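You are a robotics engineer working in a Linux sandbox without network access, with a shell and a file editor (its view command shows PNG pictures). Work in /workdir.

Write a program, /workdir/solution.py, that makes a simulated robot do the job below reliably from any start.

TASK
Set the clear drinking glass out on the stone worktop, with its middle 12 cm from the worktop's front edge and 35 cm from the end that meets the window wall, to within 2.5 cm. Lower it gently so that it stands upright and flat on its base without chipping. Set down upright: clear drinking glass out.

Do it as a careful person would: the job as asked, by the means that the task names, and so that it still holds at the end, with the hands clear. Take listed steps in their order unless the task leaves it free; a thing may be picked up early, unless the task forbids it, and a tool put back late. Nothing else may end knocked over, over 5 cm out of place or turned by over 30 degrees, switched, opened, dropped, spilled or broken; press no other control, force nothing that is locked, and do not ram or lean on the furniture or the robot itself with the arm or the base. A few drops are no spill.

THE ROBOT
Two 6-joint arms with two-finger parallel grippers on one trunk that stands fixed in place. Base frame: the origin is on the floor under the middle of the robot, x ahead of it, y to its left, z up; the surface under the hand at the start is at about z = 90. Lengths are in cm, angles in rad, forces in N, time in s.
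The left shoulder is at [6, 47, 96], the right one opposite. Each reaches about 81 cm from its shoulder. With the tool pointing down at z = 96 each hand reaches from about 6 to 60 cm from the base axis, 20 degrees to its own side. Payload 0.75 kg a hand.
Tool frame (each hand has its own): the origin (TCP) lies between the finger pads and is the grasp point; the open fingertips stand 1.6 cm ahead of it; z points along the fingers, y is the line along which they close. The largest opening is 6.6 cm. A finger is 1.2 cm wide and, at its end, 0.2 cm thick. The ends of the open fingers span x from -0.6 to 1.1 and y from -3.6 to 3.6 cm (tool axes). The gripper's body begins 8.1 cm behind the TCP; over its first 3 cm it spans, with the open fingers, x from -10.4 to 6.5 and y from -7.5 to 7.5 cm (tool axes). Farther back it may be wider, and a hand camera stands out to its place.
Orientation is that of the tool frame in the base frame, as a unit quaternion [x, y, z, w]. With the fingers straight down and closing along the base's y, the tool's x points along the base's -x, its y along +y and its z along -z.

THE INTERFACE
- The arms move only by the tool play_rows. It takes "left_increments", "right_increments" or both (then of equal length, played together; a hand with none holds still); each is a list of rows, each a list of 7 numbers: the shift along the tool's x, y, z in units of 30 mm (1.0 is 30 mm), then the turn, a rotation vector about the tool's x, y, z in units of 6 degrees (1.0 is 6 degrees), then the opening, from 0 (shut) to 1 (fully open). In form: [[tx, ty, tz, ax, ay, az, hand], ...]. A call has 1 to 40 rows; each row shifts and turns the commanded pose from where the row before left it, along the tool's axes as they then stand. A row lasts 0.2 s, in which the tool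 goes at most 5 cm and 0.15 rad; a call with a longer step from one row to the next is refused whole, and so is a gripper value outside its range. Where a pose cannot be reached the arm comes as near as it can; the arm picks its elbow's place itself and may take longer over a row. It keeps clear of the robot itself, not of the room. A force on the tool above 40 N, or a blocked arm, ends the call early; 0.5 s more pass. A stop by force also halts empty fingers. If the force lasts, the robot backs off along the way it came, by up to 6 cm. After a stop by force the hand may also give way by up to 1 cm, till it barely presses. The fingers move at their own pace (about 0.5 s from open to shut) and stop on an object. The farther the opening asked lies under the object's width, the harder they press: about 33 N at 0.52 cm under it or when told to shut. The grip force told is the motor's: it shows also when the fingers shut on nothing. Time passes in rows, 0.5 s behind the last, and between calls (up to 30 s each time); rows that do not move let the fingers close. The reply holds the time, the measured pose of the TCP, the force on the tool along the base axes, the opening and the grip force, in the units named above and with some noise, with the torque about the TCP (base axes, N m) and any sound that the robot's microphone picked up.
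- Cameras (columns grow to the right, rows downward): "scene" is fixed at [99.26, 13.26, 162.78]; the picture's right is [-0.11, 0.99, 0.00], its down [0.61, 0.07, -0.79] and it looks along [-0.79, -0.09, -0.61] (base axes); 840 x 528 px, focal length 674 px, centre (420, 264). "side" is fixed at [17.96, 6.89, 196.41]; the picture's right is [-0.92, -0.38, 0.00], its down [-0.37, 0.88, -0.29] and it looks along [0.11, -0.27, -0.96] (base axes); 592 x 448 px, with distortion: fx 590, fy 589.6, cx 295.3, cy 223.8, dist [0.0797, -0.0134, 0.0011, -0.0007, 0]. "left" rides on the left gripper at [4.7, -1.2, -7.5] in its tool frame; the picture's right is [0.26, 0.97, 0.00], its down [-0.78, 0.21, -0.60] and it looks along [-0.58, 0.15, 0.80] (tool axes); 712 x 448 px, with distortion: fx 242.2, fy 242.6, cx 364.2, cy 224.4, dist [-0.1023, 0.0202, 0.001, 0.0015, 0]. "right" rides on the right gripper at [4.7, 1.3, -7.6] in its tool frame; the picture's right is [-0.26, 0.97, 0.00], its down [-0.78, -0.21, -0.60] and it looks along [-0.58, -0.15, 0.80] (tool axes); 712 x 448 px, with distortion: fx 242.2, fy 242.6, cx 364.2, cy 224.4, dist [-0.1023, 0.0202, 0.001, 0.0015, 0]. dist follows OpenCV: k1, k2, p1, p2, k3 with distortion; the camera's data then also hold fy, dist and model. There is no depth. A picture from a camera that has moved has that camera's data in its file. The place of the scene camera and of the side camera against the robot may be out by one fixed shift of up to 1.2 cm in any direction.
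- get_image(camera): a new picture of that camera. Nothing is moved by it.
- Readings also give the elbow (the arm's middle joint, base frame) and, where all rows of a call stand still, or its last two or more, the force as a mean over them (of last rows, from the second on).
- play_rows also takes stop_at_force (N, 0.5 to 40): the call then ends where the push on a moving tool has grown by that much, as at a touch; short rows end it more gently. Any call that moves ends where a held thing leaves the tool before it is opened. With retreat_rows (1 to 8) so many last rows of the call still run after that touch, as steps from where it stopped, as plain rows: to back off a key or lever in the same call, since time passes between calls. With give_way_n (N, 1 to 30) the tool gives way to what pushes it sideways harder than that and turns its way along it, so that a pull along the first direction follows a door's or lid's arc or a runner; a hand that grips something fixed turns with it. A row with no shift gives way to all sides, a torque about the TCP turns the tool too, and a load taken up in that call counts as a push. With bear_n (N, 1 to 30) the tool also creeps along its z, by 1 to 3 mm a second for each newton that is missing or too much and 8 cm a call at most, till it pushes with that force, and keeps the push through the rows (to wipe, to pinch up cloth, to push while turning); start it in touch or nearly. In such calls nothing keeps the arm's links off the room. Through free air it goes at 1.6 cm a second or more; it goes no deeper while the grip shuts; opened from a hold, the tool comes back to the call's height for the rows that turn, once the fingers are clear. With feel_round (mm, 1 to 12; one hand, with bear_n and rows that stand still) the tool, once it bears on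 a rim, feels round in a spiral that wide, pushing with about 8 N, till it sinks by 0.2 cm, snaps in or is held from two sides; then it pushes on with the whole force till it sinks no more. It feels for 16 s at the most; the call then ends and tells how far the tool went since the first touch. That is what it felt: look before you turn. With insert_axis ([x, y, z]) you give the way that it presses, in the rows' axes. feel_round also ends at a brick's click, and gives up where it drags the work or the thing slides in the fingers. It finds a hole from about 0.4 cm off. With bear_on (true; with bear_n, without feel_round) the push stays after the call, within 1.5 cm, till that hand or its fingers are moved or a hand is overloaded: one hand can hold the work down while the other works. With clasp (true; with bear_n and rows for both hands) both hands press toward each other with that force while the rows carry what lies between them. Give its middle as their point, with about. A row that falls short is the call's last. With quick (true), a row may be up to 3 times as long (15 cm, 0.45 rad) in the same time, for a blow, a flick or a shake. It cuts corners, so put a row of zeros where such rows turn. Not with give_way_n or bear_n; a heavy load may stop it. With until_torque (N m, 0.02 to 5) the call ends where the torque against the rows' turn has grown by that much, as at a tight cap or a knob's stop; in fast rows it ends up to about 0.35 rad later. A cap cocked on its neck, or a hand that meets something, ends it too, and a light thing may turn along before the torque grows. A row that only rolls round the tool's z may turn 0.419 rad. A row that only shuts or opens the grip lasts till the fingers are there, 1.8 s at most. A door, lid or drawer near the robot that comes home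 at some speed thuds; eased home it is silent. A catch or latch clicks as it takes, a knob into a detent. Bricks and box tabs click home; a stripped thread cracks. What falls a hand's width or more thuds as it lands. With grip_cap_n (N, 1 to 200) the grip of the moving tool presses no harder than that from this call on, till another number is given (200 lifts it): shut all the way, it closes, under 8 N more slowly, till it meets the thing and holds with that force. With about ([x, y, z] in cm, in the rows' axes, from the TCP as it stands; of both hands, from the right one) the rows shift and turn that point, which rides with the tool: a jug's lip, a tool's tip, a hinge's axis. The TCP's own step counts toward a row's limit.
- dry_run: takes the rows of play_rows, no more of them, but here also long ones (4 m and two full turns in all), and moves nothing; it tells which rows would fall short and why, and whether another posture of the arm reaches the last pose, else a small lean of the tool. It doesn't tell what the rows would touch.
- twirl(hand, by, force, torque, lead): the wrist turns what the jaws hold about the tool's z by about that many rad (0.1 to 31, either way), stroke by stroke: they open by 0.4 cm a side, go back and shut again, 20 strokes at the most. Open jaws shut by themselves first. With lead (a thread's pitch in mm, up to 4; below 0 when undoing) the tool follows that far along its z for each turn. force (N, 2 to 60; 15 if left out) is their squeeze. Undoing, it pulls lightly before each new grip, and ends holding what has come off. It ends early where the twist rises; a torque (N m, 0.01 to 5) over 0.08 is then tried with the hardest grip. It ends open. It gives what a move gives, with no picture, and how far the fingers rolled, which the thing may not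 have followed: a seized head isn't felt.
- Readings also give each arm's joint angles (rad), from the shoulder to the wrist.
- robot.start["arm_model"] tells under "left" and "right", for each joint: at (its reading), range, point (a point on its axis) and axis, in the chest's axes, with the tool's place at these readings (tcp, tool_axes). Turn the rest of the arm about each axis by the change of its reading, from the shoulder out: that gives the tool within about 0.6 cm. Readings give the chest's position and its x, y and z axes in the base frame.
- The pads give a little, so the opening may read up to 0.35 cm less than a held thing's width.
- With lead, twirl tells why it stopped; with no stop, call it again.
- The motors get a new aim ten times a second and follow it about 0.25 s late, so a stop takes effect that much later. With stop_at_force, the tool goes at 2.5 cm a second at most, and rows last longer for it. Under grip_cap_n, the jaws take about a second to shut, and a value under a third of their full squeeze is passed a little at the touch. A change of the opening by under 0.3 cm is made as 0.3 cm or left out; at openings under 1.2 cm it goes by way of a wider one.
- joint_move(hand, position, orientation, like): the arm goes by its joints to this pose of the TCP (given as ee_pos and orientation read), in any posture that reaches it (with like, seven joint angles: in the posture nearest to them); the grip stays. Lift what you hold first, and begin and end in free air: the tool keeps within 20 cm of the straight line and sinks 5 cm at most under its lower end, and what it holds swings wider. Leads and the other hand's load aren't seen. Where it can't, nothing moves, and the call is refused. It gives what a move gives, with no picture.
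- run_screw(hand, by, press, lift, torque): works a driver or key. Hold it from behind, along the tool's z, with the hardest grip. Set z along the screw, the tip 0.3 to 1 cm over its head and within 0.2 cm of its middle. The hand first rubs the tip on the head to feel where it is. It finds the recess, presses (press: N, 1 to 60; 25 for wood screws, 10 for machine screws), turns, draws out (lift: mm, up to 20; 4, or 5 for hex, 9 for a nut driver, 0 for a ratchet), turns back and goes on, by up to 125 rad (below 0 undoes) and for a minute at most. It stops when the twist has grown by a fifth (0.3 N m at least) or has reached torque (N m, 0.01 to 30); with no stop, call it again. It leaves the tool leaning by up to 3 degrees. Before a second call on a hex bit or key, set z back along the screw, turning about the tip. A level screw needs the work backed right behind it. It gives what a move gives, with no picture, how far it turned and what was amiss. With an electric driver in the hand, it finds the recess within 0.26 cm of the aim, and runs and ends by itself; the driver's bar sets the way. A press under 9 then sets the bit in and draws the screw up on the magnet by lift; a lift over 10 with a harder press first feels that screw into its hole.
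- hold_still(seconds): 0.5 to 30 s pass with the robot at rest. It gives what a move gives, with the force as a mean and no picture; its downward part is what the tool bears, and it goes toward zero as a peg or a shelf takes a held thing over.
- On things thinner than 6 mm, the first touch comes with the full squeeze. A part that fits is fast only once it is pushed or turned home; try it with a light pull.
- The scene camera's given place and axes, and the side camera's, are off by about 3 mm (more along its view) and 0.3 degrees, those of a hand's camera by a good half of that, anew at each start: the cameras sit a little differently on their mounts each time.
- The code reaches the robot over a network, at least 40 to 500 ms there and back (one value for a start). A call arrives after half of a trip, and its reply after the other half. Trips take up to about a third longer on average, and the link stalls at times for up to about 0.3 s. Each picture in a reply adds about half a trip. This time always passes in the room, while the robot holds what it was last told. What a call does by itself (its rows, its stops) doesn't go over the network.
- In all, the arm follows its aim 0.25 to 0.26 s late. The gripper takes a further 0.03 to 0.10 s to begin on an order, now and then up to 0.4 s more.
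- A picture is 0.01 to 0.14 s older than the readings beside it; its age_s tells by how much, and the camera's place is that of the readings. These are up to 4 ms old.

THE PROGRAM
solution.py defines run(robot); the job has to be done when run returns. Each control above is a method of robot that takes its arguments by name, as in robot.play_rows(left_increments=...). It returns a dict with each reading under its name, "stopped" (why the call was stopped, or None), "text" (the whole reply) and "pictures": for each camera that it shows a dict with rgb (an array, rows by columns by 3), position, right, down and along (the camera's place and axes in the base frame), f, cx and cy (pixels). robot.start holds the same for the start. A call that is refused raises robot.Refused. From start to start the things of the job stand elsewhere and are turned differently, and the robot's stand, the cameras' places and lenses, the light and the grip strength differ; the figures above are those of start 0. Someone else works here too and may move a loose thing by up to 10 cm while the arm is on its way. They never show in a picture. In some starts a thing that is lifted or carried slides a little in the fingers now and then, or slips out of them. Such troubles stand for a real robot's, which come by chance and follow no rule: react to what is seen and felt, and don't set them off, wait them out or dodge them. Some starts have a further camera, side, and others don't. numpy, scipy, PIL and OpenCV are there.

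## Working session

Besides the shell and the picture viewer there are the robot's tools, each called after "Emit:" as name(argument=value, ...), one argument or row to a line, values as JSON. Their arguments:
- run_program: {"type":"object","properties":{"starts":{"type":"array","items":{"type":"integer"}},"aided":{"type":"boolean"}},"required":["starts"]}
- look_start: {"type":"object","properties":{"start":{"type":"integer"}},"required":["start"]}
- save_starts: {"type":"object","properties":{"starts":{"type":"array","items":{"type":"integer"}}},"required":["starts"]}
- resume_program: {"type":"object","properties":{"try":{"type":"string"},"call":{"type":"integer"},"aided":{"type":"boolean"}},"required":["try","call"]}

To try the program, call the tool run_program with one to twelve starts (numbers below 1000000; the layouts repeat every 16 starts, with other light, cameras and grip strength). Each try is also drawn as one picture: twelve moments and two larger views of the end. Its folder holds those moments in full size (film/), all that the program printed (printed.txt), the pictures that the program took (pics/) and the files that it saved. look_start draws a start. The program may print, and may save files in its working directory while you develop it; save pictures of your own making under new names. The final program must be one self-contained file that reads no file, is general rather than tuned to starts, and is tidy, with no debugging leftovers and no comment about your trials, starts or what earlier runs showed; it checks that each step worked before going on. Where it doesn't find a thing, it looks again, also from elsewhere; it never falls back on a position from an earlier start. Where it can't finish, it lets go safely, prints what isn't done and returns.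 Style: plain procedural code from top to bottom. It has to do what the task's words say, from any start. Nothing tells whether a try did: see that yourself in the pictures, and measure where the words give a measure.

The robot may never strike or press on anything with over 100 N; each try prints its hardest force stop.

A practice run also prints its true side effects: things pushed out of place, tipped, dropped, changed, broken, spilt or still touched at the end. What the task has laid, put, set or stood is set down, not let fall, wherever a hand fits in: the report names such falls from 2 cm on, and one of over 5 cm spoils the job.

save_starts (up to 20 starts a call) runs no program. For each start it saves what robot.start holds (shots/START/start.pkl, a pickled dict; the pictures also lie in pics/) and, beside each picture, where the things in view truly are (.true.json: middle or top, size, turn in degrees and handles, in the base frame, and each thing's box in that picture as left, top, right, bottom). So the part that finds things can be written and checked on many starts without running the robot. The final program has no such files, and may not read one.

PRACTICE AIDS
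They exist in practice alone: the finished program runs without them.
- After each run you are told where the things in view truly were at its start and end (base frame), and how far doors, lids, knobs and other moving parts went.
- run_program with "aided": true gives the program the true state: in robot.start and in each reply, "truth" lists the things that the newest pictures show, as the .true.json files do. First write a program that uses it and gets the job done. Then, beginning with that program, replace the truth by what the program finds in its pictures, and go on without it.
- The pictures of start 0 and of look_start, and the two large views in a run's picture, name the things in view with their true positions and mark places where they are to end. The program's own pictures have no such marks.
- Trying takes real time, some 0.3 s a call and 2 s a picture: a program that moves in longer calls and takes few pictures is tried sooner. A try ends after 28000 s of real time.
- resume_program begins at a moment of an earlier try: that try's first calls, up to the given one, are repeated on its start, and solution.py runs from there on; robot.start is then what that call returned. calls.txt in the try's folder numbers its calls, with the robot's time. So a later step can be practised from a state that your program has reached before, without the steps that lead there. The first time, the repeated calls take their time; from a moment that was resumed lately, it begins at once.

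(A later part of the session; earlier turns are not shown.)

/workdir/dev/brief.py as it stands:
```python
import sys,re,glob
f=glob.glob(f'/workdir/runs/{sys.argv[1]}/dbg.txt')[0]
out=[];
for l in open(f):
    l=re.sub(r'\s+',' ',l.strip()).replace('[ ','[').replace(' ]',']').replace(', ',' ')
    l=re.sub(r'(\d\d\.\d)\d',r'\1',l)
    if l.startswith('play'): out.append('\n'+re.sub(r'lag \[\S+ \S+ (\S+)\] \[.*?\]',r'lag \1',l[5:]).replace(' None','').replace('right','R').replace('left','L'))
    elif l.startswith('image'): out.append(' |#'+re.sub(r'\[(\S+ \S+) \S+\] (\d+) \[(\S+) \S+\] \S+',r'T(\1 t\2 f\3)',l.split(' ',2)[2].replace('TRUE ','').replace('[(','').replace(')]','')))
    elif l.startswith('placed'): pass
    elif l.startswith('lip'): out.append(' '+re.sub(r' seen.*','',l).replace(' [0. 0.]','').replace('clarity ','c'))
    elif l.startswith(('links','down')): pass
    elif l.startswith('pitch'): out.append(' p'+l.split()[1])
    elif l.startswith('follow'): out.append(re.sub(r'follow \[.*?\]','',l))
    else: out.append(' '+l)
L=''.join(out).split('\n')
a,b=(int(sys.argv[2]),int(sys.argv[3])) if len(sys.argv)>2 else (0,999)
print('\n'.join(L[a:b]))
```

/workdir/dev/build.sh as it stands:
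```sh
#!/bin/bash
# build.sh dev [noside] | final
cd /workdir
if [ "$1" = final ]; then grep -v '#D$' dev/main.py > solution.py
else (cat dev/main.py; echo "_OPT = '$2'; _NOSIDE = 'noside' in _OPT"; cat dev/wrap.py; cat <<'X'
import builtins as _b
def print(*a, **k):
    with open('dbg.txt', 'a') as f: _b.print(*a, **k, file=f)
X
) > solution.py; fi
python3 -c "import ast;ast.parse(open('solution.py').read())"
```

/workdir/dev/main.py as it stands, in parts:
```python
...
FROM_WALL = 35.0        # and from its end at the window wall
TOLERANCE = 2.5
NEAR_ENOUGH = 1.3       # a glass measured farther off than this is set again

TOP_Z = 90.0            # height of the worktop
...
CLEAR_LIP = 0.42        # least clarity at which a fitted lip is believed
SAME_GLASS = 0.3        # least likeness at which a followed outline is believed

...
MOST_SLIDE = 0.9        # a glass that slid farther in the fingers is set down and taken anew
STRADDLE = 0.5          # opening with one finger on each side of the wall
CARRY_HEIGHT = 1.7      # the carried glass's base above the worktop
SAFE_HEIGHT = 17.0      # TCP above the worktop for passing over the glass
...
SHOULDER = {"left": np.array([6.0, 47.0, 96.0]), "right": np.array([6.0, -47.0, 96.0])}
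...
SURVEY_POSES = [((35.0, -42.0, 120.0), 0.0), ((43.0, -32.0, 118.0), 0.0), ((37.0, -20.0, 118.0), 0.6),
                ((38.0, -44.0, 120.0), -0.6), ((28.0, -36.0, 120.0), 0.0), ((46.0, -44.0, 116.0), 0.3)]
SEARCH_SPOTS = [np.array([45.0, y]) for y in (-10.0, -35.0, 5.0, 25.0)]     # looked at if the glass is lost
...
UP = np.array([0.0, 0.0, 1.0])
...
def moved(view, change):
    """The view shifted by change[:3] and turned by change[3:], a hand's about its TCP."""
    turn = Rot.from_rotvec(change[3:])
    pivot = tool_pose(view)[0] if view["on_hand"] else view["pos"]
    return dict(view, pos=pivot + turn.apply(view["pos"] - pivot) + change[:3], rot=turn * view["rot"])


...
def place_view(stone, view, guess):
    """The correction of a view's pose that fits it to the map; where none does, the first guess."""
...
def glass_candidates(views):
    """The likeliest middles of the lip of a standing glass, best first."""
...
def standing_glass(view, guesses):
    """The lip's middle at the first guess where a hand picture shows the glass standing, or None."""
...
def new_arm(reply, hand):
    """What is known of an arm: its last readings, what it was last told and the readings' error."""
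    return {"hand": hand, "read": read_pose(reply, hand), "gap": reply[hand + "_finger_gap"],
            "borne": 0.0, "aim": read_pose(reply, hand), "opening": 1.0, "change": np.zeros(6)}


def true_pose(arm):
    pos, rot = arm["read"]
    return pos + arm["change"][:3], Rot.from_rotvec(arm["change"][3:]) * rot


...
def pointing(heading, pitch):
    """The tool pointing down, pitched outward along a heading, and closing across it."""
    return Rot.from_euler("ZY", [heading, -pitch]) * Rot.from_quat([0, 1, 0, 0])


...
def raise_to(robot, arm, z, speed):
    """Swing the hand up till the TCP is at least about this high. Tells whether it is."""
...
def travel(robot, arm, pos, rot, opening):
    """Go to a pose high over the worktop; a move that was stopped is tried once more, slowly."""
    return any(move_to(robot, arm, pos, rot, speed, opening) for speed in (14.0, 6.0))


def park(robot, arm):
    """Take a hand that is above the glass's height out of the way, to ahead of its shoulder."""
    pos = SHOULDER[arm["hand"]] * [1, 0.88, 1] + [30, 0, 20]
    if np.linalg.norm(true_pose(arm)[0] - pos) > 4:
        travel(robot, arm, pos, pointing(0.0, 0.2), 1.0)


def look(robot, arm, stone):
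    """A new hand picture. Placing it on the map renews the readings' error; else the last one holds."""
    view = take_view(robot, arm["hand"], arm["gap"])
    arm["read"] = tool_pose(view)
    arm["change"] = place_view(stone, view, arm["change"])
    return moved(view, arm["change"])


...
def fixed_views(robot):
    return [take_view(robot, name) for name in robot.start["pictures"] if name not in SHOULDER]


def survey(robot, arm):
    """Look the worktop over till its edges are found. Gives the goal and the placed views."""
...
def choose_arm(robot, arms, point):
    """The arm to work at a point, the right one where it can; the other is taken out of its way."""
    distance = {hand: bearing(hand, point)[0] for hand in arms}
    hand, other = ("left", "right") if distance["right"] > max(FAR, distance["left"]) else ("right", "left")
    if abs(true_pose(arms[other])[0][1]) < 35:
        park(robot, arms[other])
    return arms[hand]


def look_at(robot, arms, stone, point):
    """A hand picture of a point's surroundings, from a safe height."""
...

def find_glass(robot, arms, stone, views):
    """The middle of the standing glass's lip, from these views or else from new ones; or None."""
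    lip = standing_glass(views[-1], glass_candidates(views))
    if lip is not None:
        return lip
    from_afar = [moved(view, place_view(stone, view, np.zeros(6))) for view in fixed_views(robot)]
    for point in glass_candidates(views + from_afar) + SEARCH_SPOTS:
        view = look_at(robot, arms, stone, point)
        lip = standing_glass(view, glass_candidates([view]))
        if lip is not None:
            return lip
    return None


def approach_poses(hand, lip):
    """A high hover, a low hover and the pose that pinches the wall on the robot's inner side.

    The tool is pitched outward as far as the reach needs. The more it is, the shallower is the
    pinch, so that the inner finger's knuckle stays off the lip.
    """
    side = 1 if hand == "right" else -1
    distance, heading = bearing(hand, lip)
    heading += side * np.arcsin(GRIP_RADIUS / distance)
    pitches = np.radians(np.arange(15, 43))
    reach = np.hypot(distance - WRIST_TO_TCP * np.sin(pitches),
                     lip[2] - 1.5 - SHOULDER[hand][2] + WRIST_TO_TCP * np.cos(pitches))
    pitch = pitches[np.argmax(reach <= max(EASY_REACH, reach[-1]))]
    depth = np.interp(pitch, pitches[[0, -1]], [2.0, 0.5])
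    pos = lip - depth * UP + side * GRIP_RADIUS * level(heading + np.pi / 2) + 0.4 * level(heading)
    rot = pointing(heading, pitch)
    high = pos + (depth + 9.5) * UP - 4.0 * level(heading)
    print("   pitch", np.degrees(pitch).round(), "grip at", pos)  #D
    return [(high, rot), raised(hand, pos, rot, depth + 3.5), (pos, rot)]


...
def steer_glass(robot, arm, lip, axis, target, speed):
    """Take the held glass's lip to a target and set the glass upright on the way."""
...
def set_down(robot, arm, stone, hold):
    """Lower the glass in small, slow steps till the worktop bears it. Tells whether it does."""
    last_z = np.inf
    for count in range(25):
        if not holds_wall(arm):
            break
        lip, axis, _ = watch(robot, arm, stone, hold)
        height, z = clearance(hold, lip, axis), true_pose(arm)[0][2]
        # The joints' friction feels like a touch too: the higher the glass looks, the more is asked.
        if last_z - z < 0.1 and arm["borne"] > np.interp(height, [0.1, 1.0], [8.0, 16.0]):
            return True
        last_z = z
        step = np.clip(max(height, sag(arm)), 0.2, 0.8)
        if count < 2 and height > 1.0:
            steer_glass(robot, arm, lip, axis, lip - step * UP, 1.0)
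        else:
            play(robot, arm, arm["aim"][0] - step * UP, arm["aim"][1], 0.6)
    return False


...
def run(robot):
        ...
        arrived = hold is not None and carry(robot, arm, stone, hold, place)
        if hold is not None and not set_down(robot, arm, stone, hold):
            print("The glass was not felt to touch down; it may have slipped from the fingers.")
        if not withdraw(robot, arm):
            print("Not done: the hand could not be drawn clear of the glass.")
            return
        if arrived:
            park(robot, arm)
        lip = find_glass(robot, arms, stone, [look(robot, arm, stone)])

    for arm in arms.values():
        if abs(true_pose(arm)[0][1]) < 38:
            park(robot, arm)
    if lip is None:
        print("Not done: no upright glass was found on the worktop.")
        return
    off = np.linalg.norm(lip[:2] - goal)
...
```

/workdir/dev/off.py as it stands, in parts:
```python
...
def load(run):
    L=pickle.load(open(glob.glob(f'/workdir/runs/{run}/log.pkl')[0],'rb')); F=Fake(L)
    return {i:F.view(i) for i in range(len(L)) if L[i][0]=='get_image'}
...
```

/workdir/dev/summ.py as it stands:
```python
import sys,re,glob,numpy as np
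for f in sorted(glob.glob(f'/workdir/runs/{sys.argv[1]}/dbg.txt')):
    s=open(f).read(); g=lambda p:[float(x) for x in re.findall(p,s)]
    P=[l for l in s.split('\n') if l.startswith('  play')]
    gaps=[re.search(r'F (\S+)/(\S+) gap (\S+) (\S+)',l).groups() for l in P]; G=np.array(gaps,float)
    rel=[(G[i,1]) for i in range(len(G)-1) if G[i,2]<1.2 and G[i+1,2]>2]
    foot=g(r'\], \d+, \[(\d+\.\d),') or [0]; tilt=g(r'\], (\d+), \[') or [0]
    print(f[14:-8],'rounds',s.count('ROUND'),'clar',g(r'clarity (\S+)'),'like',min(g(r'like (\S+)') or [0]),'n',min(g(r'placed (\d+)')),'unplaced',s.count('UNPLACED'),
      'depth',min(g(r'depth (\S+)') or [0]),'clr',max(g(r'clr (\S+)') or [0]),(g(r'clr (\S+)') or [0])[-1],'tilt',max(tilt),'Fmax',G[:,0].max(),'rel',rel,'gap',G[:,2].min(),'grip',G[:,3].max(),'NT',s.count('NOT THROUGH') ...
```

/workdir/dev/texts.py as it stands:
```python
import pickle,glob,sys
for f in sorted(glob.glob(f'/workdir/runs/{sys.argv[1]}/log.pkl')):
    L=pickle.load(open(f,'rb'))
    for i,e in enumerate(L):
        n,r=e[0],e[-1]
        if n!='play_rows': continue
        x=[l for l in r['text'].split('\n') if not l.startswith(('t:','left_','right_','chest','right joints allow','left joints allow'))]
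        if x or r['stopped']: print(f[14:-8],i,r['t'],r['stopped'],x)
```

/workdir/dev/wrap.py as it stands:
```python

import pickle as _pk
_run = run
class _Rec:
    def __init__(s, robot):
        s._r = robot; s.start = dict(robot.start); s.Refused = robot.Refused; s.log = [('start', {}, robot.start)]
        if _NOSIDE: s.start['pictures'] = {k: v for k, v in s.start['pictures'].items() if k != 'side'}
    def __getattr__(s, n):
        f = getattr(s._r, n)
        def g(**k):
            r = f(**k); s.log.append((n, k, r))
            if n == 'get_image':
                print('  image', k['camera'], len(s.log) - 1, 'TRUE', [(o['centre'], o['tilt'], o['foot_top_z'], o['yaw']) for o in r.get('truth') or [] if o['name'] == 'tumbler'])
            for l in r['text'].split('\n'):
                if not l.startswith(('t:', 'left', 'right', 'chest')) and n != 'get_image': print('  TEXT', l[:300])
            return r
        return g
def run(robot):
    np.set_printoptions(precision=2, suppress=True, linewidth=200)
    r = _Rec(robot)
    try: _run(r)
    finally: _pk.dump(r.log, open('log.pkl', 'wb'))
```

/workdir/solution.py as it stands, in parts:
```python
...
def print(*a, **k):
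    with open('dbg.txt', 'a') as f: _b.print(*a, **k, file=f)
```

```bash
cd /workdir && python3 - <<'E'
s=open('dev/main.py').read()
def rep(a,b):
    global s
    assert s.count(a)==1,(s.count(a),a)
    s=s.replace(a,b)
a=s.index('def find_glass('); b=s.index('def approach_poses(')
s=s[:a]+'''def look_round(robot, arm, stone):
    """New pictures of the fixed cameras and of one hand, placed on the map."""
    from_afar = [moved(view, place_view(stone, view, np.zeros(6))) for view in fixed_views(robot)]
    return from_afar + [look(robot, arm, stone)]


def find_glass(robot, arms, stone, views):
    """The middle of the standing glass's lip, from these views or else from closer ones; or None."""
    points = glass_candidates(views)
    lip = standing_glass(views[-1], points[:1])
    for point in points + SEARCH_SPOTS:
        if lip is not None:
            break
        view = look_at(robot, arms, stone, point)
        lip = standing_glass(view, glass_candidates([view]))
    return lip


'''+s[b:]
rep('''find_glass(robot, arms, stone, [look(robot, arm, stone)])''','''find_glass(robot, arms, stone, look_round(robot, arm, stone))''')
open('dev/main.py','w').write(s)
E
dev/build.sh dev; sed -n '/^def run/,$p' dev/main.py
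```

```text
def run(robot):
    arms = {hand: new_arm(robot.start, hand) for hand in SHOULDER}
    for arm in arms.values():
        if abs(arm["read"][0][1]) < 35:
            raise_to(robot, arm, TOP_Z + SAFE_HEIGHT, 6.0)
    arm = choose_arm(robot, arms, np.array(SURVEY_POSES[0][0]))
    goal, views = survey(robot, arm)
    if goal is None:
        print("Not done: the worktop's front edge and its end at the wall were not found.")
        return
    print("goal", goal)  #D
    stone = {"sum": 0.0, "weight": 0.0}
    for view in views:
        add_to_map(stone, view)

    lip = find_glass(robot, arms, stone, views)
    for _ in range(12):
        if lip is None or np.linalg.norm(lip[:2] - goal) < NEAR_ENOUGH:
            break
        arm = choose_arm(robot, arms, lip)
        if "left" in _OPT and _ == 0: park(robot, arms["right"]); arm = arms["left"]  #D
        # The left hand cannot reach the goal: it sets the glass down midway between the arms.
        place = goal if arm["hand"] == "right" else np.array([goal[0] - 3.0, 0.0])
        print("ROUND", arm["hand"], lip)  #D
        lip = hover(robot, arm, stone, lip)
        hold = None if lip is None else pinch(robot, arm, stone, lip)
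        arrived = hold is not None and carry(robot, arm, stone, hold, place)
        if hold is not None and not set_down(robot, arm, stone, hold):
            print("The glass was not felt to touch down; it may have slipped from the fingers.")
        if not withdraw(robot, arm):
            print("Not done: the hand could not be drawn clear of the glass.")
            return
        if arrived:
            park(robot, arm)
        lip = find_glass(robot, arms, stone, look_round(robot, arm, stone))

    for arm in arms.values():
        if abs(true_pose(arm)[0][1]) < 38:
            park(robot, arm)
    if lip is None:
        print("Not done: no upright glass was found on the worktop.")
        return
    off = np.linalg.norm(lip[:2] - goal)
    print(f"{'Done' if off < TOLERANCE - 0.5 else 'Not done'}: the glass stands upright, {off:.1f} cm from its place.")
DBG = []  #D
```

Emit:
run_program(
  starts=[12,28,29,37,41,45],
  aided=true,
)

```text
start 12: the program ran to its end; ended at 71 s after 56 calls; force stops 0; side effects: none; picture: runs/014_start12/film.png
truly, at the start (base frame, cm): tumbler middle [38.2, -2.5, 94.6], turned 37.0 degrees; front worktop top [38.5, 30.0, 90.0], turned -90.0 degrees; front right knob middle [57.7, 56.5, 91.6], turned to 0.0 degrees (shut 0.0, open 160.0); small dark pancake middle [59.2, -32.8, 92.9]; back right knob middle [57.7, 64.5, 91.6], turned to 0.0 degrees (shut 0.0, open 160.0); oven temperature dial middle [23.7, 51.5, 80.6], turned to 0.0 degrees (shut 0.0, open 260.0); cooling rack middle [65.0, -32.5, 90.8], turned -88.0 degrees; butter pat middle [58.8, -16.0, 93.2]; strawberry middle [62.7, -50.6, 93.0], turned -86.0 degrees; back left knob middle [57.7, 72.5, 91.6], turned to 0.0 degrees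 (shut 0.0, open 160.0); strawberry middle [62.0, -53.7, 93.3], turned -157.0 degrees; strawberry middle [64.2, -48.5, 93.7], turned -30.0 degrees; butter dish middle [58.5, -14.5, 92.8], turned -90.0 degrees; butter pat middle [58.3, -13.1, 93.2]; strawberry middle [65.7, -51.9, 95.6], turned -73.0 degrees; bowl of strawberries middle [65.0, -53.0, 93.4], turned -90.0 degrees
truly, at the end (base frame, cm): tumbler middle [37.7, -35.1, 94.6], turned 0.0 degrees; front worktop top [38.5, 30.0, 90.0], turned -90.0 degrees; front right knob middle [57.7, 56.5, 91.6], turned to 0.0 degrees (shut 0.0, open 160.0); back right knob middle [57.7, 64.5, 91.6], turned to 0.0 degrees (shut 0.0, open 160.0); oven temperature dial middle [23.7, 51.5, 80.6], turned to 0.0 degrees (shut 0.0, open 260.0); small dark pancake middle [59.2, -32.8, 92.9]; back left knob middle [57.7, 72.5, 91.6], turned to 0.0 degrees (shut 0.0, open 160.0); strawberry middle [62.0, -53.7, 93.3], turned -157.0 degrees; strawberry middle [62.7, -50.6, 93.0], turned -86.0 degrees; strawberry middle [64.2, -48.5, 93.7], turned -30.0 degrees; strawberry middle [65.7, -51.9, 95.6], turned -73.0 degrees; golden pancake middle [74.9, 55.9, 96.0]; bowl of strawberries middle [65.0, -53.0, 93.4], turned -90.0 degrees; cooling rack middle [65.0, -32.5, 90.8], turned -88.0 degrees; strawberry middle [66.2, -56.0, 95.4], turned 96.0 degrees; strawberry middle [65.3, -53.4, 92.3], turned 139.0 degrees
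truly, parts that move: front right knob turns from 0 (shut) to 160 (open) degrees: 0 at the start, 0 to 0 on the way, 0 at the end; back right knob turns from 0 (shut) to 160 (open) degrees: 0 at the start, 0 to 0 on the way, 0 at the end; oven temperature dial turns from 0 (shut) to 260 (open) degrees: 0 at the start, 0 to 0 on the way, 0 at the end; back left knob turns from 0 (shut) to 160 (open) degrees: 0 at the start, 0 to 0 on the way, 0 at the end; top kitchen unit drawer slides from 0 (shut) to 475 (open) mm: 0 at the start, 0 to 0 on the way, 0 at the end; front left knob turns from 0 (shut) to 160 (open) degrees: 0 at the start, 0 to 0 on the way, 0 at the end

start 28: the program ran to its end; ended at 65 s after 45 calls; force stops 0; side effects: none; picture: runs/014_start28/film.png
truly, at the start (base frame, cm): tumbler middle [38.2, -2.5, 94.6], turned 37.0 degrees; front worktop top [38.5, 30.0, 90.0], turned -90.0 degrees; front right knob middle [57.7, 56.5, 91.6], turned to 0.0 degrees (shut 0.0, open 160.0); small dark pancake middle [59.2, -32.8, 92.9]; back right knob middle [57.7, 64.5, 91.6], turned to 0.0 degrees (shut 0.0, open 160.0); oven temperature dial middle [23.7, 51.5, 80.6], turned to 0.0 degrees (shut 0.0, open 260.0); back left knob middle [57.7, 72.5, 91.6], turned to 0.0 degrees (shut 0.0, open 160.0); butter pat middle [58.8, -15.9, 93.2]; cooling rack middle [65.0, -32.5, 90.8], turned -88.0 degrees; strawberry middle [62.8, -50.5, 93.0], turned -86.0 degrees; strawberry middle [62.0, -53.7, 93.3], turned -157.0 degrees; strawberry middle [64.2, -48.4, 93.7], turned -30.0 degrees; butter dish middle [58.5, -14.5, 92.8], turned -90.0 degrees; butter pat middle [58.3, -13.0, 93.2]; golden pancake middle [74.9, 55.9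, 96.0]; strawberry middle [65.7, -51.9, 95.6], turned -73.0 degrees
truly, at the end (base frame, cm): tumbler middle [37.6, -35.3, 94.6], turned 3.0 degrees; front worktop top [38.5, 30.0, 90.0], turned -90.0 degrees; front right knob middle [57.7, 56.5, 91.6], turned to 0.0 degrees (shut 0.0, open 160.0); back right knob middle [57.7, 64.5, 91.6], turned to 0.0 degrees (shut 0.0, open 160.0); small dark pancake middle [59.2, -32.8, 92.9]; strawberry middle [62.0, -53.7, 93.3], turned -157.0 degrees; oven temperature dial middle [23.7, 51.5, 80.6], turned to 0.0 degrees (shut 0.0, open 260.0); strawberry middle [62.8, -50.5, 93.0], turned -86.0 degrees; strawberry middle [64.2, -48.4, 93.7], turned -30.0 degrees; strawberry middle [65.7, -51.9, 95.6], turned -73.0 degrees; back left knob middle [57.7, 72.5, 91.6], turned to 0.0 degrees (shut 0.0, open 160.0); bowl of strawberries middle [65.0, -53.0, 93.4], turned -90.0 degrees; cooling rack middle [65.0, -32.5, 90.8], turned -88.0 degrees; strawberry middle [66.2, -56.0, 95.4], turned 96.0 degrees; strawberry middle [65.3, -53.4, 92.3], turned 139.0 degrees; strawberry middle [67.0, -49.9, 93.0], turned -78.0 degrees
truly, parts that move: front right knob turns from 0 (shut) to 160 (open) degrees: 0 at the start, 0 to 0 on the way, 0 at the end; back right knob turns from 0 (shut) to 160 (open) degrees: 0 at the start, 0 to 0 on the way, 0 at the end; oven temperature dial turns from 0 (shut) to 260 (open) degrees: 0 at the start, 0 to 0 on the way, 0 at the end; back left knob turns from 0 (shut) to 160 (open) degrees: 0 at the start, 0 to 0 on the way, 0 at the end; front left knob turns from 0 (shut) to 160 (open) degrees: 0 at the start, 0 to 0 on the way, 0 at the end; top kitchen unit drawer slides from 0 (shut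) to 475 (open) mm: 0 at the start, 0 to 0 on the way, 0 at the end; second kitchen unit drawer slides from 0 (shut) to 475 (open) mm: 0 at the start, 0 to 0 on the way, 0 at the end

start 29: the program ran to its end; ended at 67 s after 50 calls; force stops 0; side effects: none; picture: runs/014_start29/film.png
truly, at the start (base frame, cm): tumbler middle [46.3, -1.0, 94.6], turned -31.0 degrees; front worktop top [43.5, 35.0, 90.0], turned -90.0 degrees; front right knob middle [62.7, 61.5, 91.6], turned to 0.0 degrees (shut 0.0, open 160.0); back right knob middle [62.7, 69.5, 91.6], turned to 0.0 degrees (shut 0.0, open 160.0); back left knob middle [62.7, 77.5, 91.6], turned to 0.0 degrees (shut 0.0, open 160.0); front left knob middle [62.7, 85.5, 91.6], turned to 0.0 degrees (shut 0.0, open 160.0); oven mode dial middle [28.7, 90.5, 80.6], turned to 0.0 degrees (shut 0.0, open 270.0); small dark pancake middle [64.2, -27.8, 92.9]; golden pancake middle [79.9, 60.9, 96.0]; butter pat middle [63.8, -10.9, 93.2]
truly, at the end (base frame, cm): tumbler middle [42.4, -30.4, 94.6], turned -51.0 degrees; front worktop top [43.5, 35.0, 90.0], turned -90.0 degrees; front right knob middle [62.7, 61.5, 91.6], turned to 0.0 degrees (shut 0.0, open 160.0); back right knob middle [62.7, 69.5, 91.6], turned to 0.0 degrees (shut 0.0, open 160.0); back left knob middle [62.7, 77.5, 91.6], turned to 0.0 degrees (shut 0.0, open 160.0); front left knob middle [62.7, 85.5, 91.6], turned to 0.0 degrees (shut 0.0, open 160.0); strawberry middle [67.0, -48.7, 93.3], turned -157.0 degrees; small dark pancake middle [64.2, -27.8, 92.9]; oven mode dial middle [28.7, 90.5, 80.6], turned to 0.0 degrees (shut 0.0, open 270.0); strawberry middle [67.8, -45.5, 93.0], turned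 -86.0 degrees; strawberry middle [69.2, -43.4, 93.7], turned -30.0 degrees; strawberry middle [70.7, -46.9, 95.6], turned -73.0 degrees; bowl of strawberries middle [70.0, -48.0, 93.4], turned -90.0 degrees; golden pancake middle [79.9, 60.9, 96.0]; strawberry middle [71.2, -51.0, 95.4], turned 96.0 degrees; strawberry middle [70.0, -51.4, 93.2], turned 153.0 degrees
truly, parts that move: front right knob turns from 0 (shut) to 160 (open) degrees: 0 at the start, 0 to 0 on the way, 0 at the end; back right knob turns from 0 (shut) to 160 (open) degrees: 0 at the start, 0 to 0 on the way, 0 at the end; back left knob turns from 0 (shut) to 160 (open) degrees: 0 at the start, 0 to 0 on the way, 0 at the end; front left knob turns from 0 (shut) to 160 (open) degrees: 0 at the start, 0 to 0 on the way, 0 at the end; oven mode dial turns from 0 (shut) to 270 (open) degrees: 0 at the start, 0 to 0 on the way, 0 at the end; top kitchen unit drawer slides from 0 (shut) to 475 (open) mm: 0 at the start, 0 to 0 on the way, 0 at the end; oven temperature dial turns from 0 (shut) to 260 (open) degrees: 0 at the start, 0 to 0 on the way, 0 at the end

start 37: the program ran to its end; ended at 79 s after 57 calls; force stops 0; side effects: none; picture: runs/014_start37/film.png
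truly, at the start (base frame, cm): tumbler middle [49.6, -4.7, 94.6], turned -24.0 degrees; front worktop top [48.5, 35.0, 90.0], turned -90.0 degrees; oven temperature dial middle [33.7, 56.5, 80.6], turned to 0.0 degrees (shut 0.0, open 260.0); small dark pancake middle [69.2, -27.8, 92.9]; strawberry middle [72.0, -48.7, 93.3], turned -157.0 degrees
truly, at the end (base frame, cm): tumbler middle [47.6, -30.2, 94.6], turned -51.0 degrees; front worktop top [48.5, 35.0, 90.0], turned -90.0 degrees; oven temperature dial middle [33.7, 56.5, 80.6], turned to 0.0 degrees (shut 0.0, open 260.0); small dark pancake middle [69.2, -27.8, 92.9]; strawberry middle [72.0, -48.7, 93.3], turned -157.0 degrees; strawberry middle [72.8, -45.6, 93.0], turned -86.0 degrees; strawberry middle [74.2, -43.5, 93.7], turned -30.0 degrees; strawberry middle [75.7, -46.9, 95.6], turned -73.0 degrees
truly, parts that move: oven temperature dial turns from 0 (shut) to 260 (open) degrees: 0 at the start, 0 to 0 on the way, 0 at the end; top kitchen unit drawer slides from 0 (shut) to 475 (open) mm: 0 at the start, 0 to 0 on the way, 0 at the end; second kitchen unit drawer slides from 0 (shut) to 475 (open) mm: 0 at the start, 0 to 0 on the way, 0 at the end

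start 41: the program ran to its end; ended at 106 s after 68 calls; force stops 0; side effects: none; picture: runs/014_start41/film.png
truly, at the start (base frame, cm): tumbler middle [48.5, -2.1, 94.6], turned 165.0 degrees; front worktop top [43.5, 30.0, 90.0], turned -90.0 degrees; front right knob middle [62.7, 56.5, 91.6], turned to 0.0 degrees (shut 0.0, open 160.0); back right knob middle [62.7, 64.5, 91.6], turned to 0.0 degrees (shut 0.0, open 160.0); oven temperature dial middle [28.7, 51.5, 80.6], turned to 0.0 degrees (shut 0.0, open 260.0); back left knob middle [62.7, 72.5, 91.6], turned to 0.0 degrees (shut 0.0, open 160.0); front left knob middle [62.7, 80.5, 91.6], turned to 0.0 degrees (shut 0.0, open 160.0); oven mode dial middle [28.7, 85.5, 80.6], turned to 0.0 degrees (shut 0.0, open 270.0); small dark pancake middle [64.2, -32.8, 92.9]; golden pancake middle [79.9, 55.9, 96.0]; butter pat middle [63.8, -16.0, 93.2]; butter pat middle [63.3, -13.1, 93.2]; butter dish middle [63.5, -14.5, 92.8], turned -90.0 degrees
truly, at the end (base frame, cm): tumbler middle [42.5, -35.1, 94.6], turned 149.0 degrees; front worktop top [43.5, 30.0, 90.0], turned -90.0 degrees; front right knob middle [62.7, 56.5, 91.6], turned to 0.0 degrees (shut 0.0, open 160.0); back right knob middle [62.7, 64.5, 91.6], turned to 0.0 degrees (shut 0.0, open 160.0); oven temperature dial middle [28.7, 51.5, 80.6], turned to 0.0 degrees (shut 0.0, open 260.0); back left knob middle [62.7, 72.5, 91.6], turned to 0.0 degrees (shut 0.0, open 160.0); front left knob middle [62.7, 80.5, 91.6], turned to 0.0 degrees (shut 0.0, open 160.0); small dark pancake middle [64.2, -32.8, 92.9]; oven mode dial middle [28.7, 85.5, 80.6], turned to 0.0 degrees (shut 0.0, open 270.0);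 strawberry middle [67.0, -53.7, 93.3], turned -157.0 degrees; strawberry middle [67.7, -50.6, 93.0], turned -86.0 degrees; strawberry middle [69.2, -48.5, 93.7], turned -30.0 degrees; golden pancake middle [79.9, 55.9, 96.0]; strawberry middle [70.7, -51.9, 95.6], turned -73.0 degrees; bowl of strawberries middle [70.0, -53.0, 93.4], turned -90.0 degrees; cooling rack middle [70.0, -32.5, 90.8], turned -88.0 degrees
truly, parts that move: front right knob turns from 0 (shut) to 160 (open) degrees: 0 at the start, 0 to 0 on the way, 0 at the end; back right knob turns from 0 (shut) to 160 (open) degrees: 0 at the start, 0 to 0 on the way, 0 at the end; oven temperature dial turns from 0 (shut) to 260 (open) degrees: 0 at the start, 0 to 0 on the way, 0 at the end; back left knob turns from 0 (shut) to 160 (open) degrees: 0 at the start, 0 to 0 on the way, 0 at the end; front left knob turns from 0 (shut) to 160 (open) degrees: 0 at the start, 0 to 0 on the way, 0 at the end; oven mode dial turns from 0 (shut) to 270 (open) degrees: 0 at the start, 0 to 0 on the way, 0 at the end; top kitchen unit drawer slides from 0 (shut) to 475 (open) mm: 0 at the start, 0 to 0 on the way, 0 at the end

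start 45: the program ran to its end; ended at 65 s after 47 calls; force stops 0; side effects: none; picture: runs/014_start45/film.png
truly, at the start (base frame, cm): tumbler middle [46.3, -1.0, 94.6], turned -31.0 degrees; front worktop top [43.5, 35.0, 90.0], turned -90.0 degrees; front right knob middle [62.7, 61.5, 91.6], turned to 0.0 degrees (shut 0.0, open 160.0); back right knob middle [62.7, 69.5, 91.6], turned to 0.0 degrees (shut 0.0, open 160.0); oven temperature dial middle [28.7, 56.5, 80.6], turned to 0.0 degrees (shut 0.0, open 260.0); back left knob middle [62.7, 77.5, 91.6], turned to 0.0 degrees (shut 0.0, open 160.0); small dark pancake middle [64.2, -27.8, 92.9]; front left knob middle [62.7, 85.5, 91.6], turned to 0.0 degrees (shut 0.0, open 160.0); butter pat middle [63.8, -10.9, 93.2]; butter dish middle [63.5, -9.5, 92.8], turned -90.0 degrees; butter pat middle [63.3, -8.0, 93.2]; oven mode dial middle [28.7, 90.5, 80.6], turned to 0.0 degrees (shut 0.0, open 270.0); golden pancake middle [79.9, 60.9, 96.0]; cooling rack middle [70.0, -27.5, 90.8], turned -88.0 degrees; strawberry middle [67.8, -45.5, 93.0], turned -86.0 degrees; strawberry middle [69.2, -43.4, 93.7], turned -30.0 degrees
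truly, at the end (base frame, cm): tumbler middle [42.5, -30.1, 94.6], turned -54.0 degrees; front worktop top [43.5, 35.0, 90.0], turned -90.0 degrees; front right knob middle [62.7, 61.5, 91.6], turned to 0.0 degrees (shut 0.0, open 160.0); back right knob middle [62.7, 69.5, 91.6], turned to 0.0 degrees (shut 0.0, open 160.0); oven temperature dial middle [28.7, 56.5, 80.6], turned to 0.0 degrees (shut 0.0, open 260.0); back left knob middle [62.7, 77.5, 91.6], turned to 0.0 degrees (shut 0.0, open 160.0); front left knob middle [62.7, 85.5, 91.6], turned to 0.0 degrees (shut 0.0, open 160.0); small dark pancake middle [64.2, -27.8, 92.9]; strawberry middle [67.0, -48.7, 93.3], turned -157.0 degrees; strawberry middle [67.8, -45.5, 93.0], turned -86.0 degrees; strawberry middle [69.2, -43.4, 93.7], turned -30.0 degrees; strawberry middle [70.7, -46.9, 95.6], turned -73.0 degrees; oven mode dial middle [28.7, 90.5, 80.6], turned to 0.0 degrees (shut 0.0, open 270.0); bowl of strawberries middle [70.0, -48.0, 93.4], turned -90.0 degrees; strawberry middle [71.2, -51.0, 95.4], turned 96.0 degrees; golden pancake middle [79.9, 60.9, 96.0]
truly, parts that move: front right knob turns from 0 (shut) to 160 (open) degrees: 0 at the start, 0 to 0 on the way, 0 at the end; back right knob turns from 0 (shut) to 160 (open) degrees: 0 at the start, 0 to 0 on the way, 0 at the end; oven temperature dial turns from 0 (shut) to 260 (open) degrees: 0 at the start, 0 to 0 on the way, 0 at the end; back left knob turns from 0 (shut) to 160 (open) degrees: 0 at the start, 0 to 0 on the way, 0 at the end; front left knob turns from 0 (shut) to 160 (open) degrees: 0 at the start, 0 to 0 on the way, 0 at the end; oven mode dial turns from 0 (shut) to 270 (open) degrees: 0 at the start,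 0 to 0 on the way, 0 at the end; top kitchen unit drawer slides from 0 (shut) to 475 (open) mm: 0 at the start, 0 to 0 on the way, 0 at the end
```

```bash
cd /workdir && python3 dev/summ.py '014*' | sed 's/np.float64//g'; python3 dev/texts.py '014*'; python3 dev/brief.py 014_start41 4 22 | cut -c1-150
```

```text
014_start12 rounds 2 clar [0.28, 0.83, 0.75, 0.12, 0.82, 0.81, 0.81, 0.61] like 0.56 n 78.0 unplaced 0 depth 2.43 clr 1.72 -0.0 tilt 3.0 Fmax 26.0 rel [(15.0)] gap 0.35 grip 33.7 NT 0 edge ['0.51', '0.54'] Done , 0.2 cm
014_start28 rounds 1 clar [0.27, 0.83, 0.83, 0.82, 0.56] like 0.56 n 91.0 unplaced 0 depth 2.04 clr 1.79 -0.06 tilt 6.0 Fmax 29.0 rel [(11.0)] gap 0.36 grip 28.4 NT 0 edge ['0.52', '0.52'] Done , 0.3 cm
014_start29 rounds 2 clar [0.61, 0.83, 0.03, 0.71, 0.74, 0.77, 0.77] like 0.64 n 95.0 unplaced 0 depth 2.01 clr 1.68 -0.0 tilt 2.0 Fmax 30.0 rel [(10.0)] gap 0.3 grip 27.1 NT 0 edge ['0.53', '0.5'] Done , 0.4 cm
014_start37 rounds 2 clar [0.78, 0.82, 0.1, 0.24, 0.88, 0.88, 0.9, 0.36, 0.74] like 0.66 n 107.0 unplaced 0 depth 2.48 clr 1.9 0.03 tilt 3.0 Fmax 33.0 rel [(12.0)] gap 0.39 grip 32.5 NT 0 edge ['0.52', '0.56'] Done , 0.3 cm
014_start41 rounds 2 clar [0.63, 0.8, 0.82, 0.74, 0.72, 0.75, 0.57] like 0.48 n 93.0 unplaced 0 depth 0.68 clr 1.65 0.06 tilt 6.0 Fmax 30.0 rel [(9.0), (13.0)] gap 0.26 grip 28.6 NT 0 edge ['0.52', '0.51'] Done , 0.1 cm
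014_start45 rounds 1 clar [0.27, 0.68, 0.66, 0.77, 0.76] like 0.37 n 83.0 unplaced 0 depth 1.64 clr 1.91 -0.08 tilt 3.0 Fmax 32.0 rel [(10.0)] gap 0.44 grip 25.8 NT 0 edge ['0.51', '0.54'] Done , 0.0 cm
R 16.3 [43.3 -2.52 109.1] lag 0.59 F 9/8 gap 3.3 0.1 |#10 T(48.5 -2.1 t0 f90.0) lip [48.4 -2.02 99.1] c0.80 p27.0
R 19.3 [45.9 0.29 103.1] lag 0.57 F 10/8 gap 3.3 0.1 |#12 T(48.5 -2.1 t0 f90.0) lip [48.3 -2.04 99.2] c0.82 p27.0
R 22.4 [45.6 0.54 97.6] lag 0.19 F 15/-1 gap 3.3 0.1 |#14 T(48.5 -2.1 t0 f90.0) missing [0.15 0.1 0.33]
R 24.8 [45.6 0.57 97.6] lag 0.18 F 8/3 gap 0.56 27.9
R 26.4 [45.6 0.54 97.6] lag -1.51 F 5/-5 gap 0.56 28.0
R 28.0 [45.5 0.55 97.7] lag -3.13 F 13/-12 gap 0.56 28.0
R 29.7 [45.4 0.59 99.5] lag -2.95 F 15/-5 gap 0.56 27.8 |#19 T(48.2 -1.9 t4 f91.5) [-1.5 -3.9] like 0.48 depth 1.65 clr 1.52
R 33.9 [43.5 -10.1 99.4] lag -1.92 F 19/-1 gap 0.33 27.6 |#21 T(46.3 -12.8 t5 f90.4) [-4.7 -1.6] like 0.58 depth 0.69 clr 0.60 |#22 T(46.3 -12.8 t5 f9
R 38.1 [43.4 -10.2 99.0] lag -1.41 F 17/1 gap 0.33 27.8 |#24 T(46.4 -12.9 t5 f90.1) [-4.9 -1.8] like 0.97 depth 0.69 clr 0.31
R 41.4 [43.4 -10.2 98.8] lag -0.86 F 18/6 gap 0.33 28.2 |#26 T(46.4 -12.8 t6 f89.8) [-5.6 -2.] like 0.96 depth 0.68 clr 0.03
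R 44.6 [43.4 -10.2 98.8] lag -0.07 F 17/9 gap 0.33 28.1 |#28 T(46.4 -12.8 t6 f89.8) [-5.8 -1.8] like 0.92 depth 0.69 clr 0.03
R 47.4 [43.6 -10.3 98.8] lag -0.11 F 4/3 gap 3.33 0.0
R 49.8 [42.9 -11.2 105.3] lag -1.65 F 7/-6 gap 3.33 0.0
R 51.4 [42.7 -11.4 107.2] lag -1.38 F 11/1 gap 3.33 0.0 |#32 T(46.8 -12.6 t0 f90.0) |#33 T(46.8 -12.6 t0 f90.0) |#34 T(46.8 -12.6 t0 f90.0) cand [46.6
R 55.7 [41.3 -12.6 108.9] lag 0.13 F 24/-12 gap 3.33 0.0 |#36 T(46.8 -12.6 t0 f90.0) lip [46.6 -12.5 99.2] c0.72 p15.0
R 58.8 [44.0 -10.0 103.2] lag 0.55 F 8/7 gap 3.33 0.1 |#38 T(46.8 -12.6 t0 f90.0) lip [46.7 -12.5 99.1] c0.75 p15.0
R 62.1 [44.5 -9.74 96.7] lag 0.06 F 19/-5 gap 3.33 0.0 |#40 T(46.8 -12.6 t0 f90.0) missing [-0.04 0.09 0.41]
R 64.6 [44.6 -9.75 96.8] lag 0.08 F 12/-1 gap 0.3 28.6
```

```bash
cd /workdir && python3 - <<'E'
s=open('dev/main.py').read()
def rep(a,b):
    global s
    assert s.count(a)==1,(s.count(a),a)
    s=s.replace(a,b)
rep('SAME_GLASS = 0.3        #','SAME_GLASS = 0.25       #')
rep('''        if count < 2 and height > 1.0:
            steer_glass(robot, arm, lip, axis, lip - step * UP, 1.0)
''','''        if count < 2 and (height > 1.0 or np.hypot(axis[0], axis[1]) > MOST_TILT):
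            steer_glass(robot, arm, lip, axis, np.r_[lip[:2], max(lip[2] - step, hold["rest"] + 0.6)], 1.0)
''')
rep('''STRADDLE = 0.5 ''','''MOST_TILT = 0.04        # one that hangs more askew is righted before it touches down
STRADDLE = 0.5 ''')
rep('''    off = np.linalg.norm(lip[:2] - goal)
    print(f"{'Done' if off < TOLERANCE - 0.5 else 'Not done'}: the glass stands upright, {off:.1f} cm from its place.")
''','''    off = np.linalg.norm(lip[:2] - goal)
    verdict = "Done" if off < TOLERANCE else "Not done"
    print(f"{verdict}: the glass stands upright, {off:.1f} cm from its place.")
''')
rep('''TOLERANCE = 2.5
''','''TOLERANCE = 2.0         # the task's 2.5 cm, less the error of measuring
''')
rep('''    arms = {hand: new_arm(robot.start, hand) for hand in SHOULDER}
    for arm in arms.values():
        if abs(arm["read"][0][1]) < 35:
            raise_to(robot, arm, TOP_Z + SAFE_HEIGHT, 6.0)
    arm = choose_arm(robot, arms, np.array(SURVEY_POSES[0][0]))
    goal, views = survey(robot, arm)
''','''    arms = {hand: new_arm(robot.start, hand) for hand in SHOULDER}
    for arm in arms.values():
        make_way(robot, arm)
    goal, views = survey(robot, arms["right"])
''')
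rep('''    for arm in arms.values():
        if abs(true_pose(arm)[0][1]) < 38:
            park(robot, arm)
''','''    for arm in arms.values():
        make_way(robot, arm)
''')
rep('''    if abs(true_pose(arms[other])[0][1]) < 35:
        park(robot, arms[other])
''','''    make_way(robot, arms[other])
''')
rep('''        if arrived:
            park(robot, arm)
''','''        if arrived:
            make_way(robot, arm)
''')
rep('park(robot, arms["right"]); arm','make_way(robot, arms["right"]); arm')
a=s.index('def park('); b=s.index('def look(robot')
s=s[:a]+'''def make_way(robot, arm):
    """Take a hand that is between the shoulders up and aside, to ahead of its own shoulder."""
    if abs(true_pose(arm)[0][1]) < 38 and raise_to(robot, arm, TOP_Z + SAFE_HEIGHT, 6.0):
        travel(robot, arm, SHOULDER[arm["hand"]] * [1, 0.88, 1] + [30, 0, 20], pointing(0.0, 0.2), 1.0)


'''+s[b:]
open('dev/main.py','w').write(s)
E
python3 - <<'E'
import pickle,glob,collections
c=collections.Counter()
for f in glob.glob('/workdir/shots/*/start.pkl'):
    s=pickle.load(open(f,'rb')); c[tuple(round(x/2)*2 for x in list(s['left_ee_pos'])+list(s['right_ee_pos']))]+=1
print(len(c)); 
import numpy as np
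A=np.array(list(c)); print(A.min(0),A.max(0)); print([k for k in c if abs(k[1])<38 or abs(k[4])<38])
E
dev/build.sh final; python3 -m pyflakes solution.py 2>&1 | head; grep -n '#D\|_OPT\|DBG' solution.py; awk 'length>118' solution.py | head; wc -l solution.py; cp solution.py dev/final_v1.py
```

```text
56
[ 28   0 104  24 -50 108] [ 40  62 116  42 -26 120]
[(40, 48, 114, 34, -30, 114), (40, 48, 108, 38, -36, 108), (40, 48, 106, 36, -36, 108), (40, 58, 108, 34, -30, 108), (40, 46, 114, 30, -30, 114), (30, 0, 108, 28, -32, 118), (40, 46, 104, 30, -30, 118), (30, 46, 116, 30, -34, 116), (40, 48, 110, 32, -36, 110), (28, 2, 108, 30, -28, 116), (40, 46, 104, 28, -34, 120), (40, 46, 110, 30, -30, 112), (40, 62, 106, 30, -28, 116), (40, 46, 104, 28, -32, 120), (40, 46, 104, 24, -34, 118), (40, 46, 110, 34, -36, 110), (40, 62, 106, 28, -30, 118), (40, 48, 104, 26, -32, 120), (40, 46, 112, 36, -34, 112), (40, 48, 112, 32, -34, 112), (40, 48, 110, 32, -28, 110), (40, 48, 114, 30, -28, 114), (28, 2, 108, 34, -38, 114), (30, 48, 116, 28, -36, 116), (40, 60, 106, 32, -28, 116), (28, 2, 108, 36, -40, 112), (30, 48, 114, 28, -36, 114), (40, 62, 108, 32, -26, 110), (40, 46, 104, 26, -32, 118), (40, 46, 112, 30, -30, 114), (40, 48, 104, 28, -32, 118), (40, 46, 112, 34, -36, 114)]
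python3.13: No module named pyflakes
761 solution.py
```

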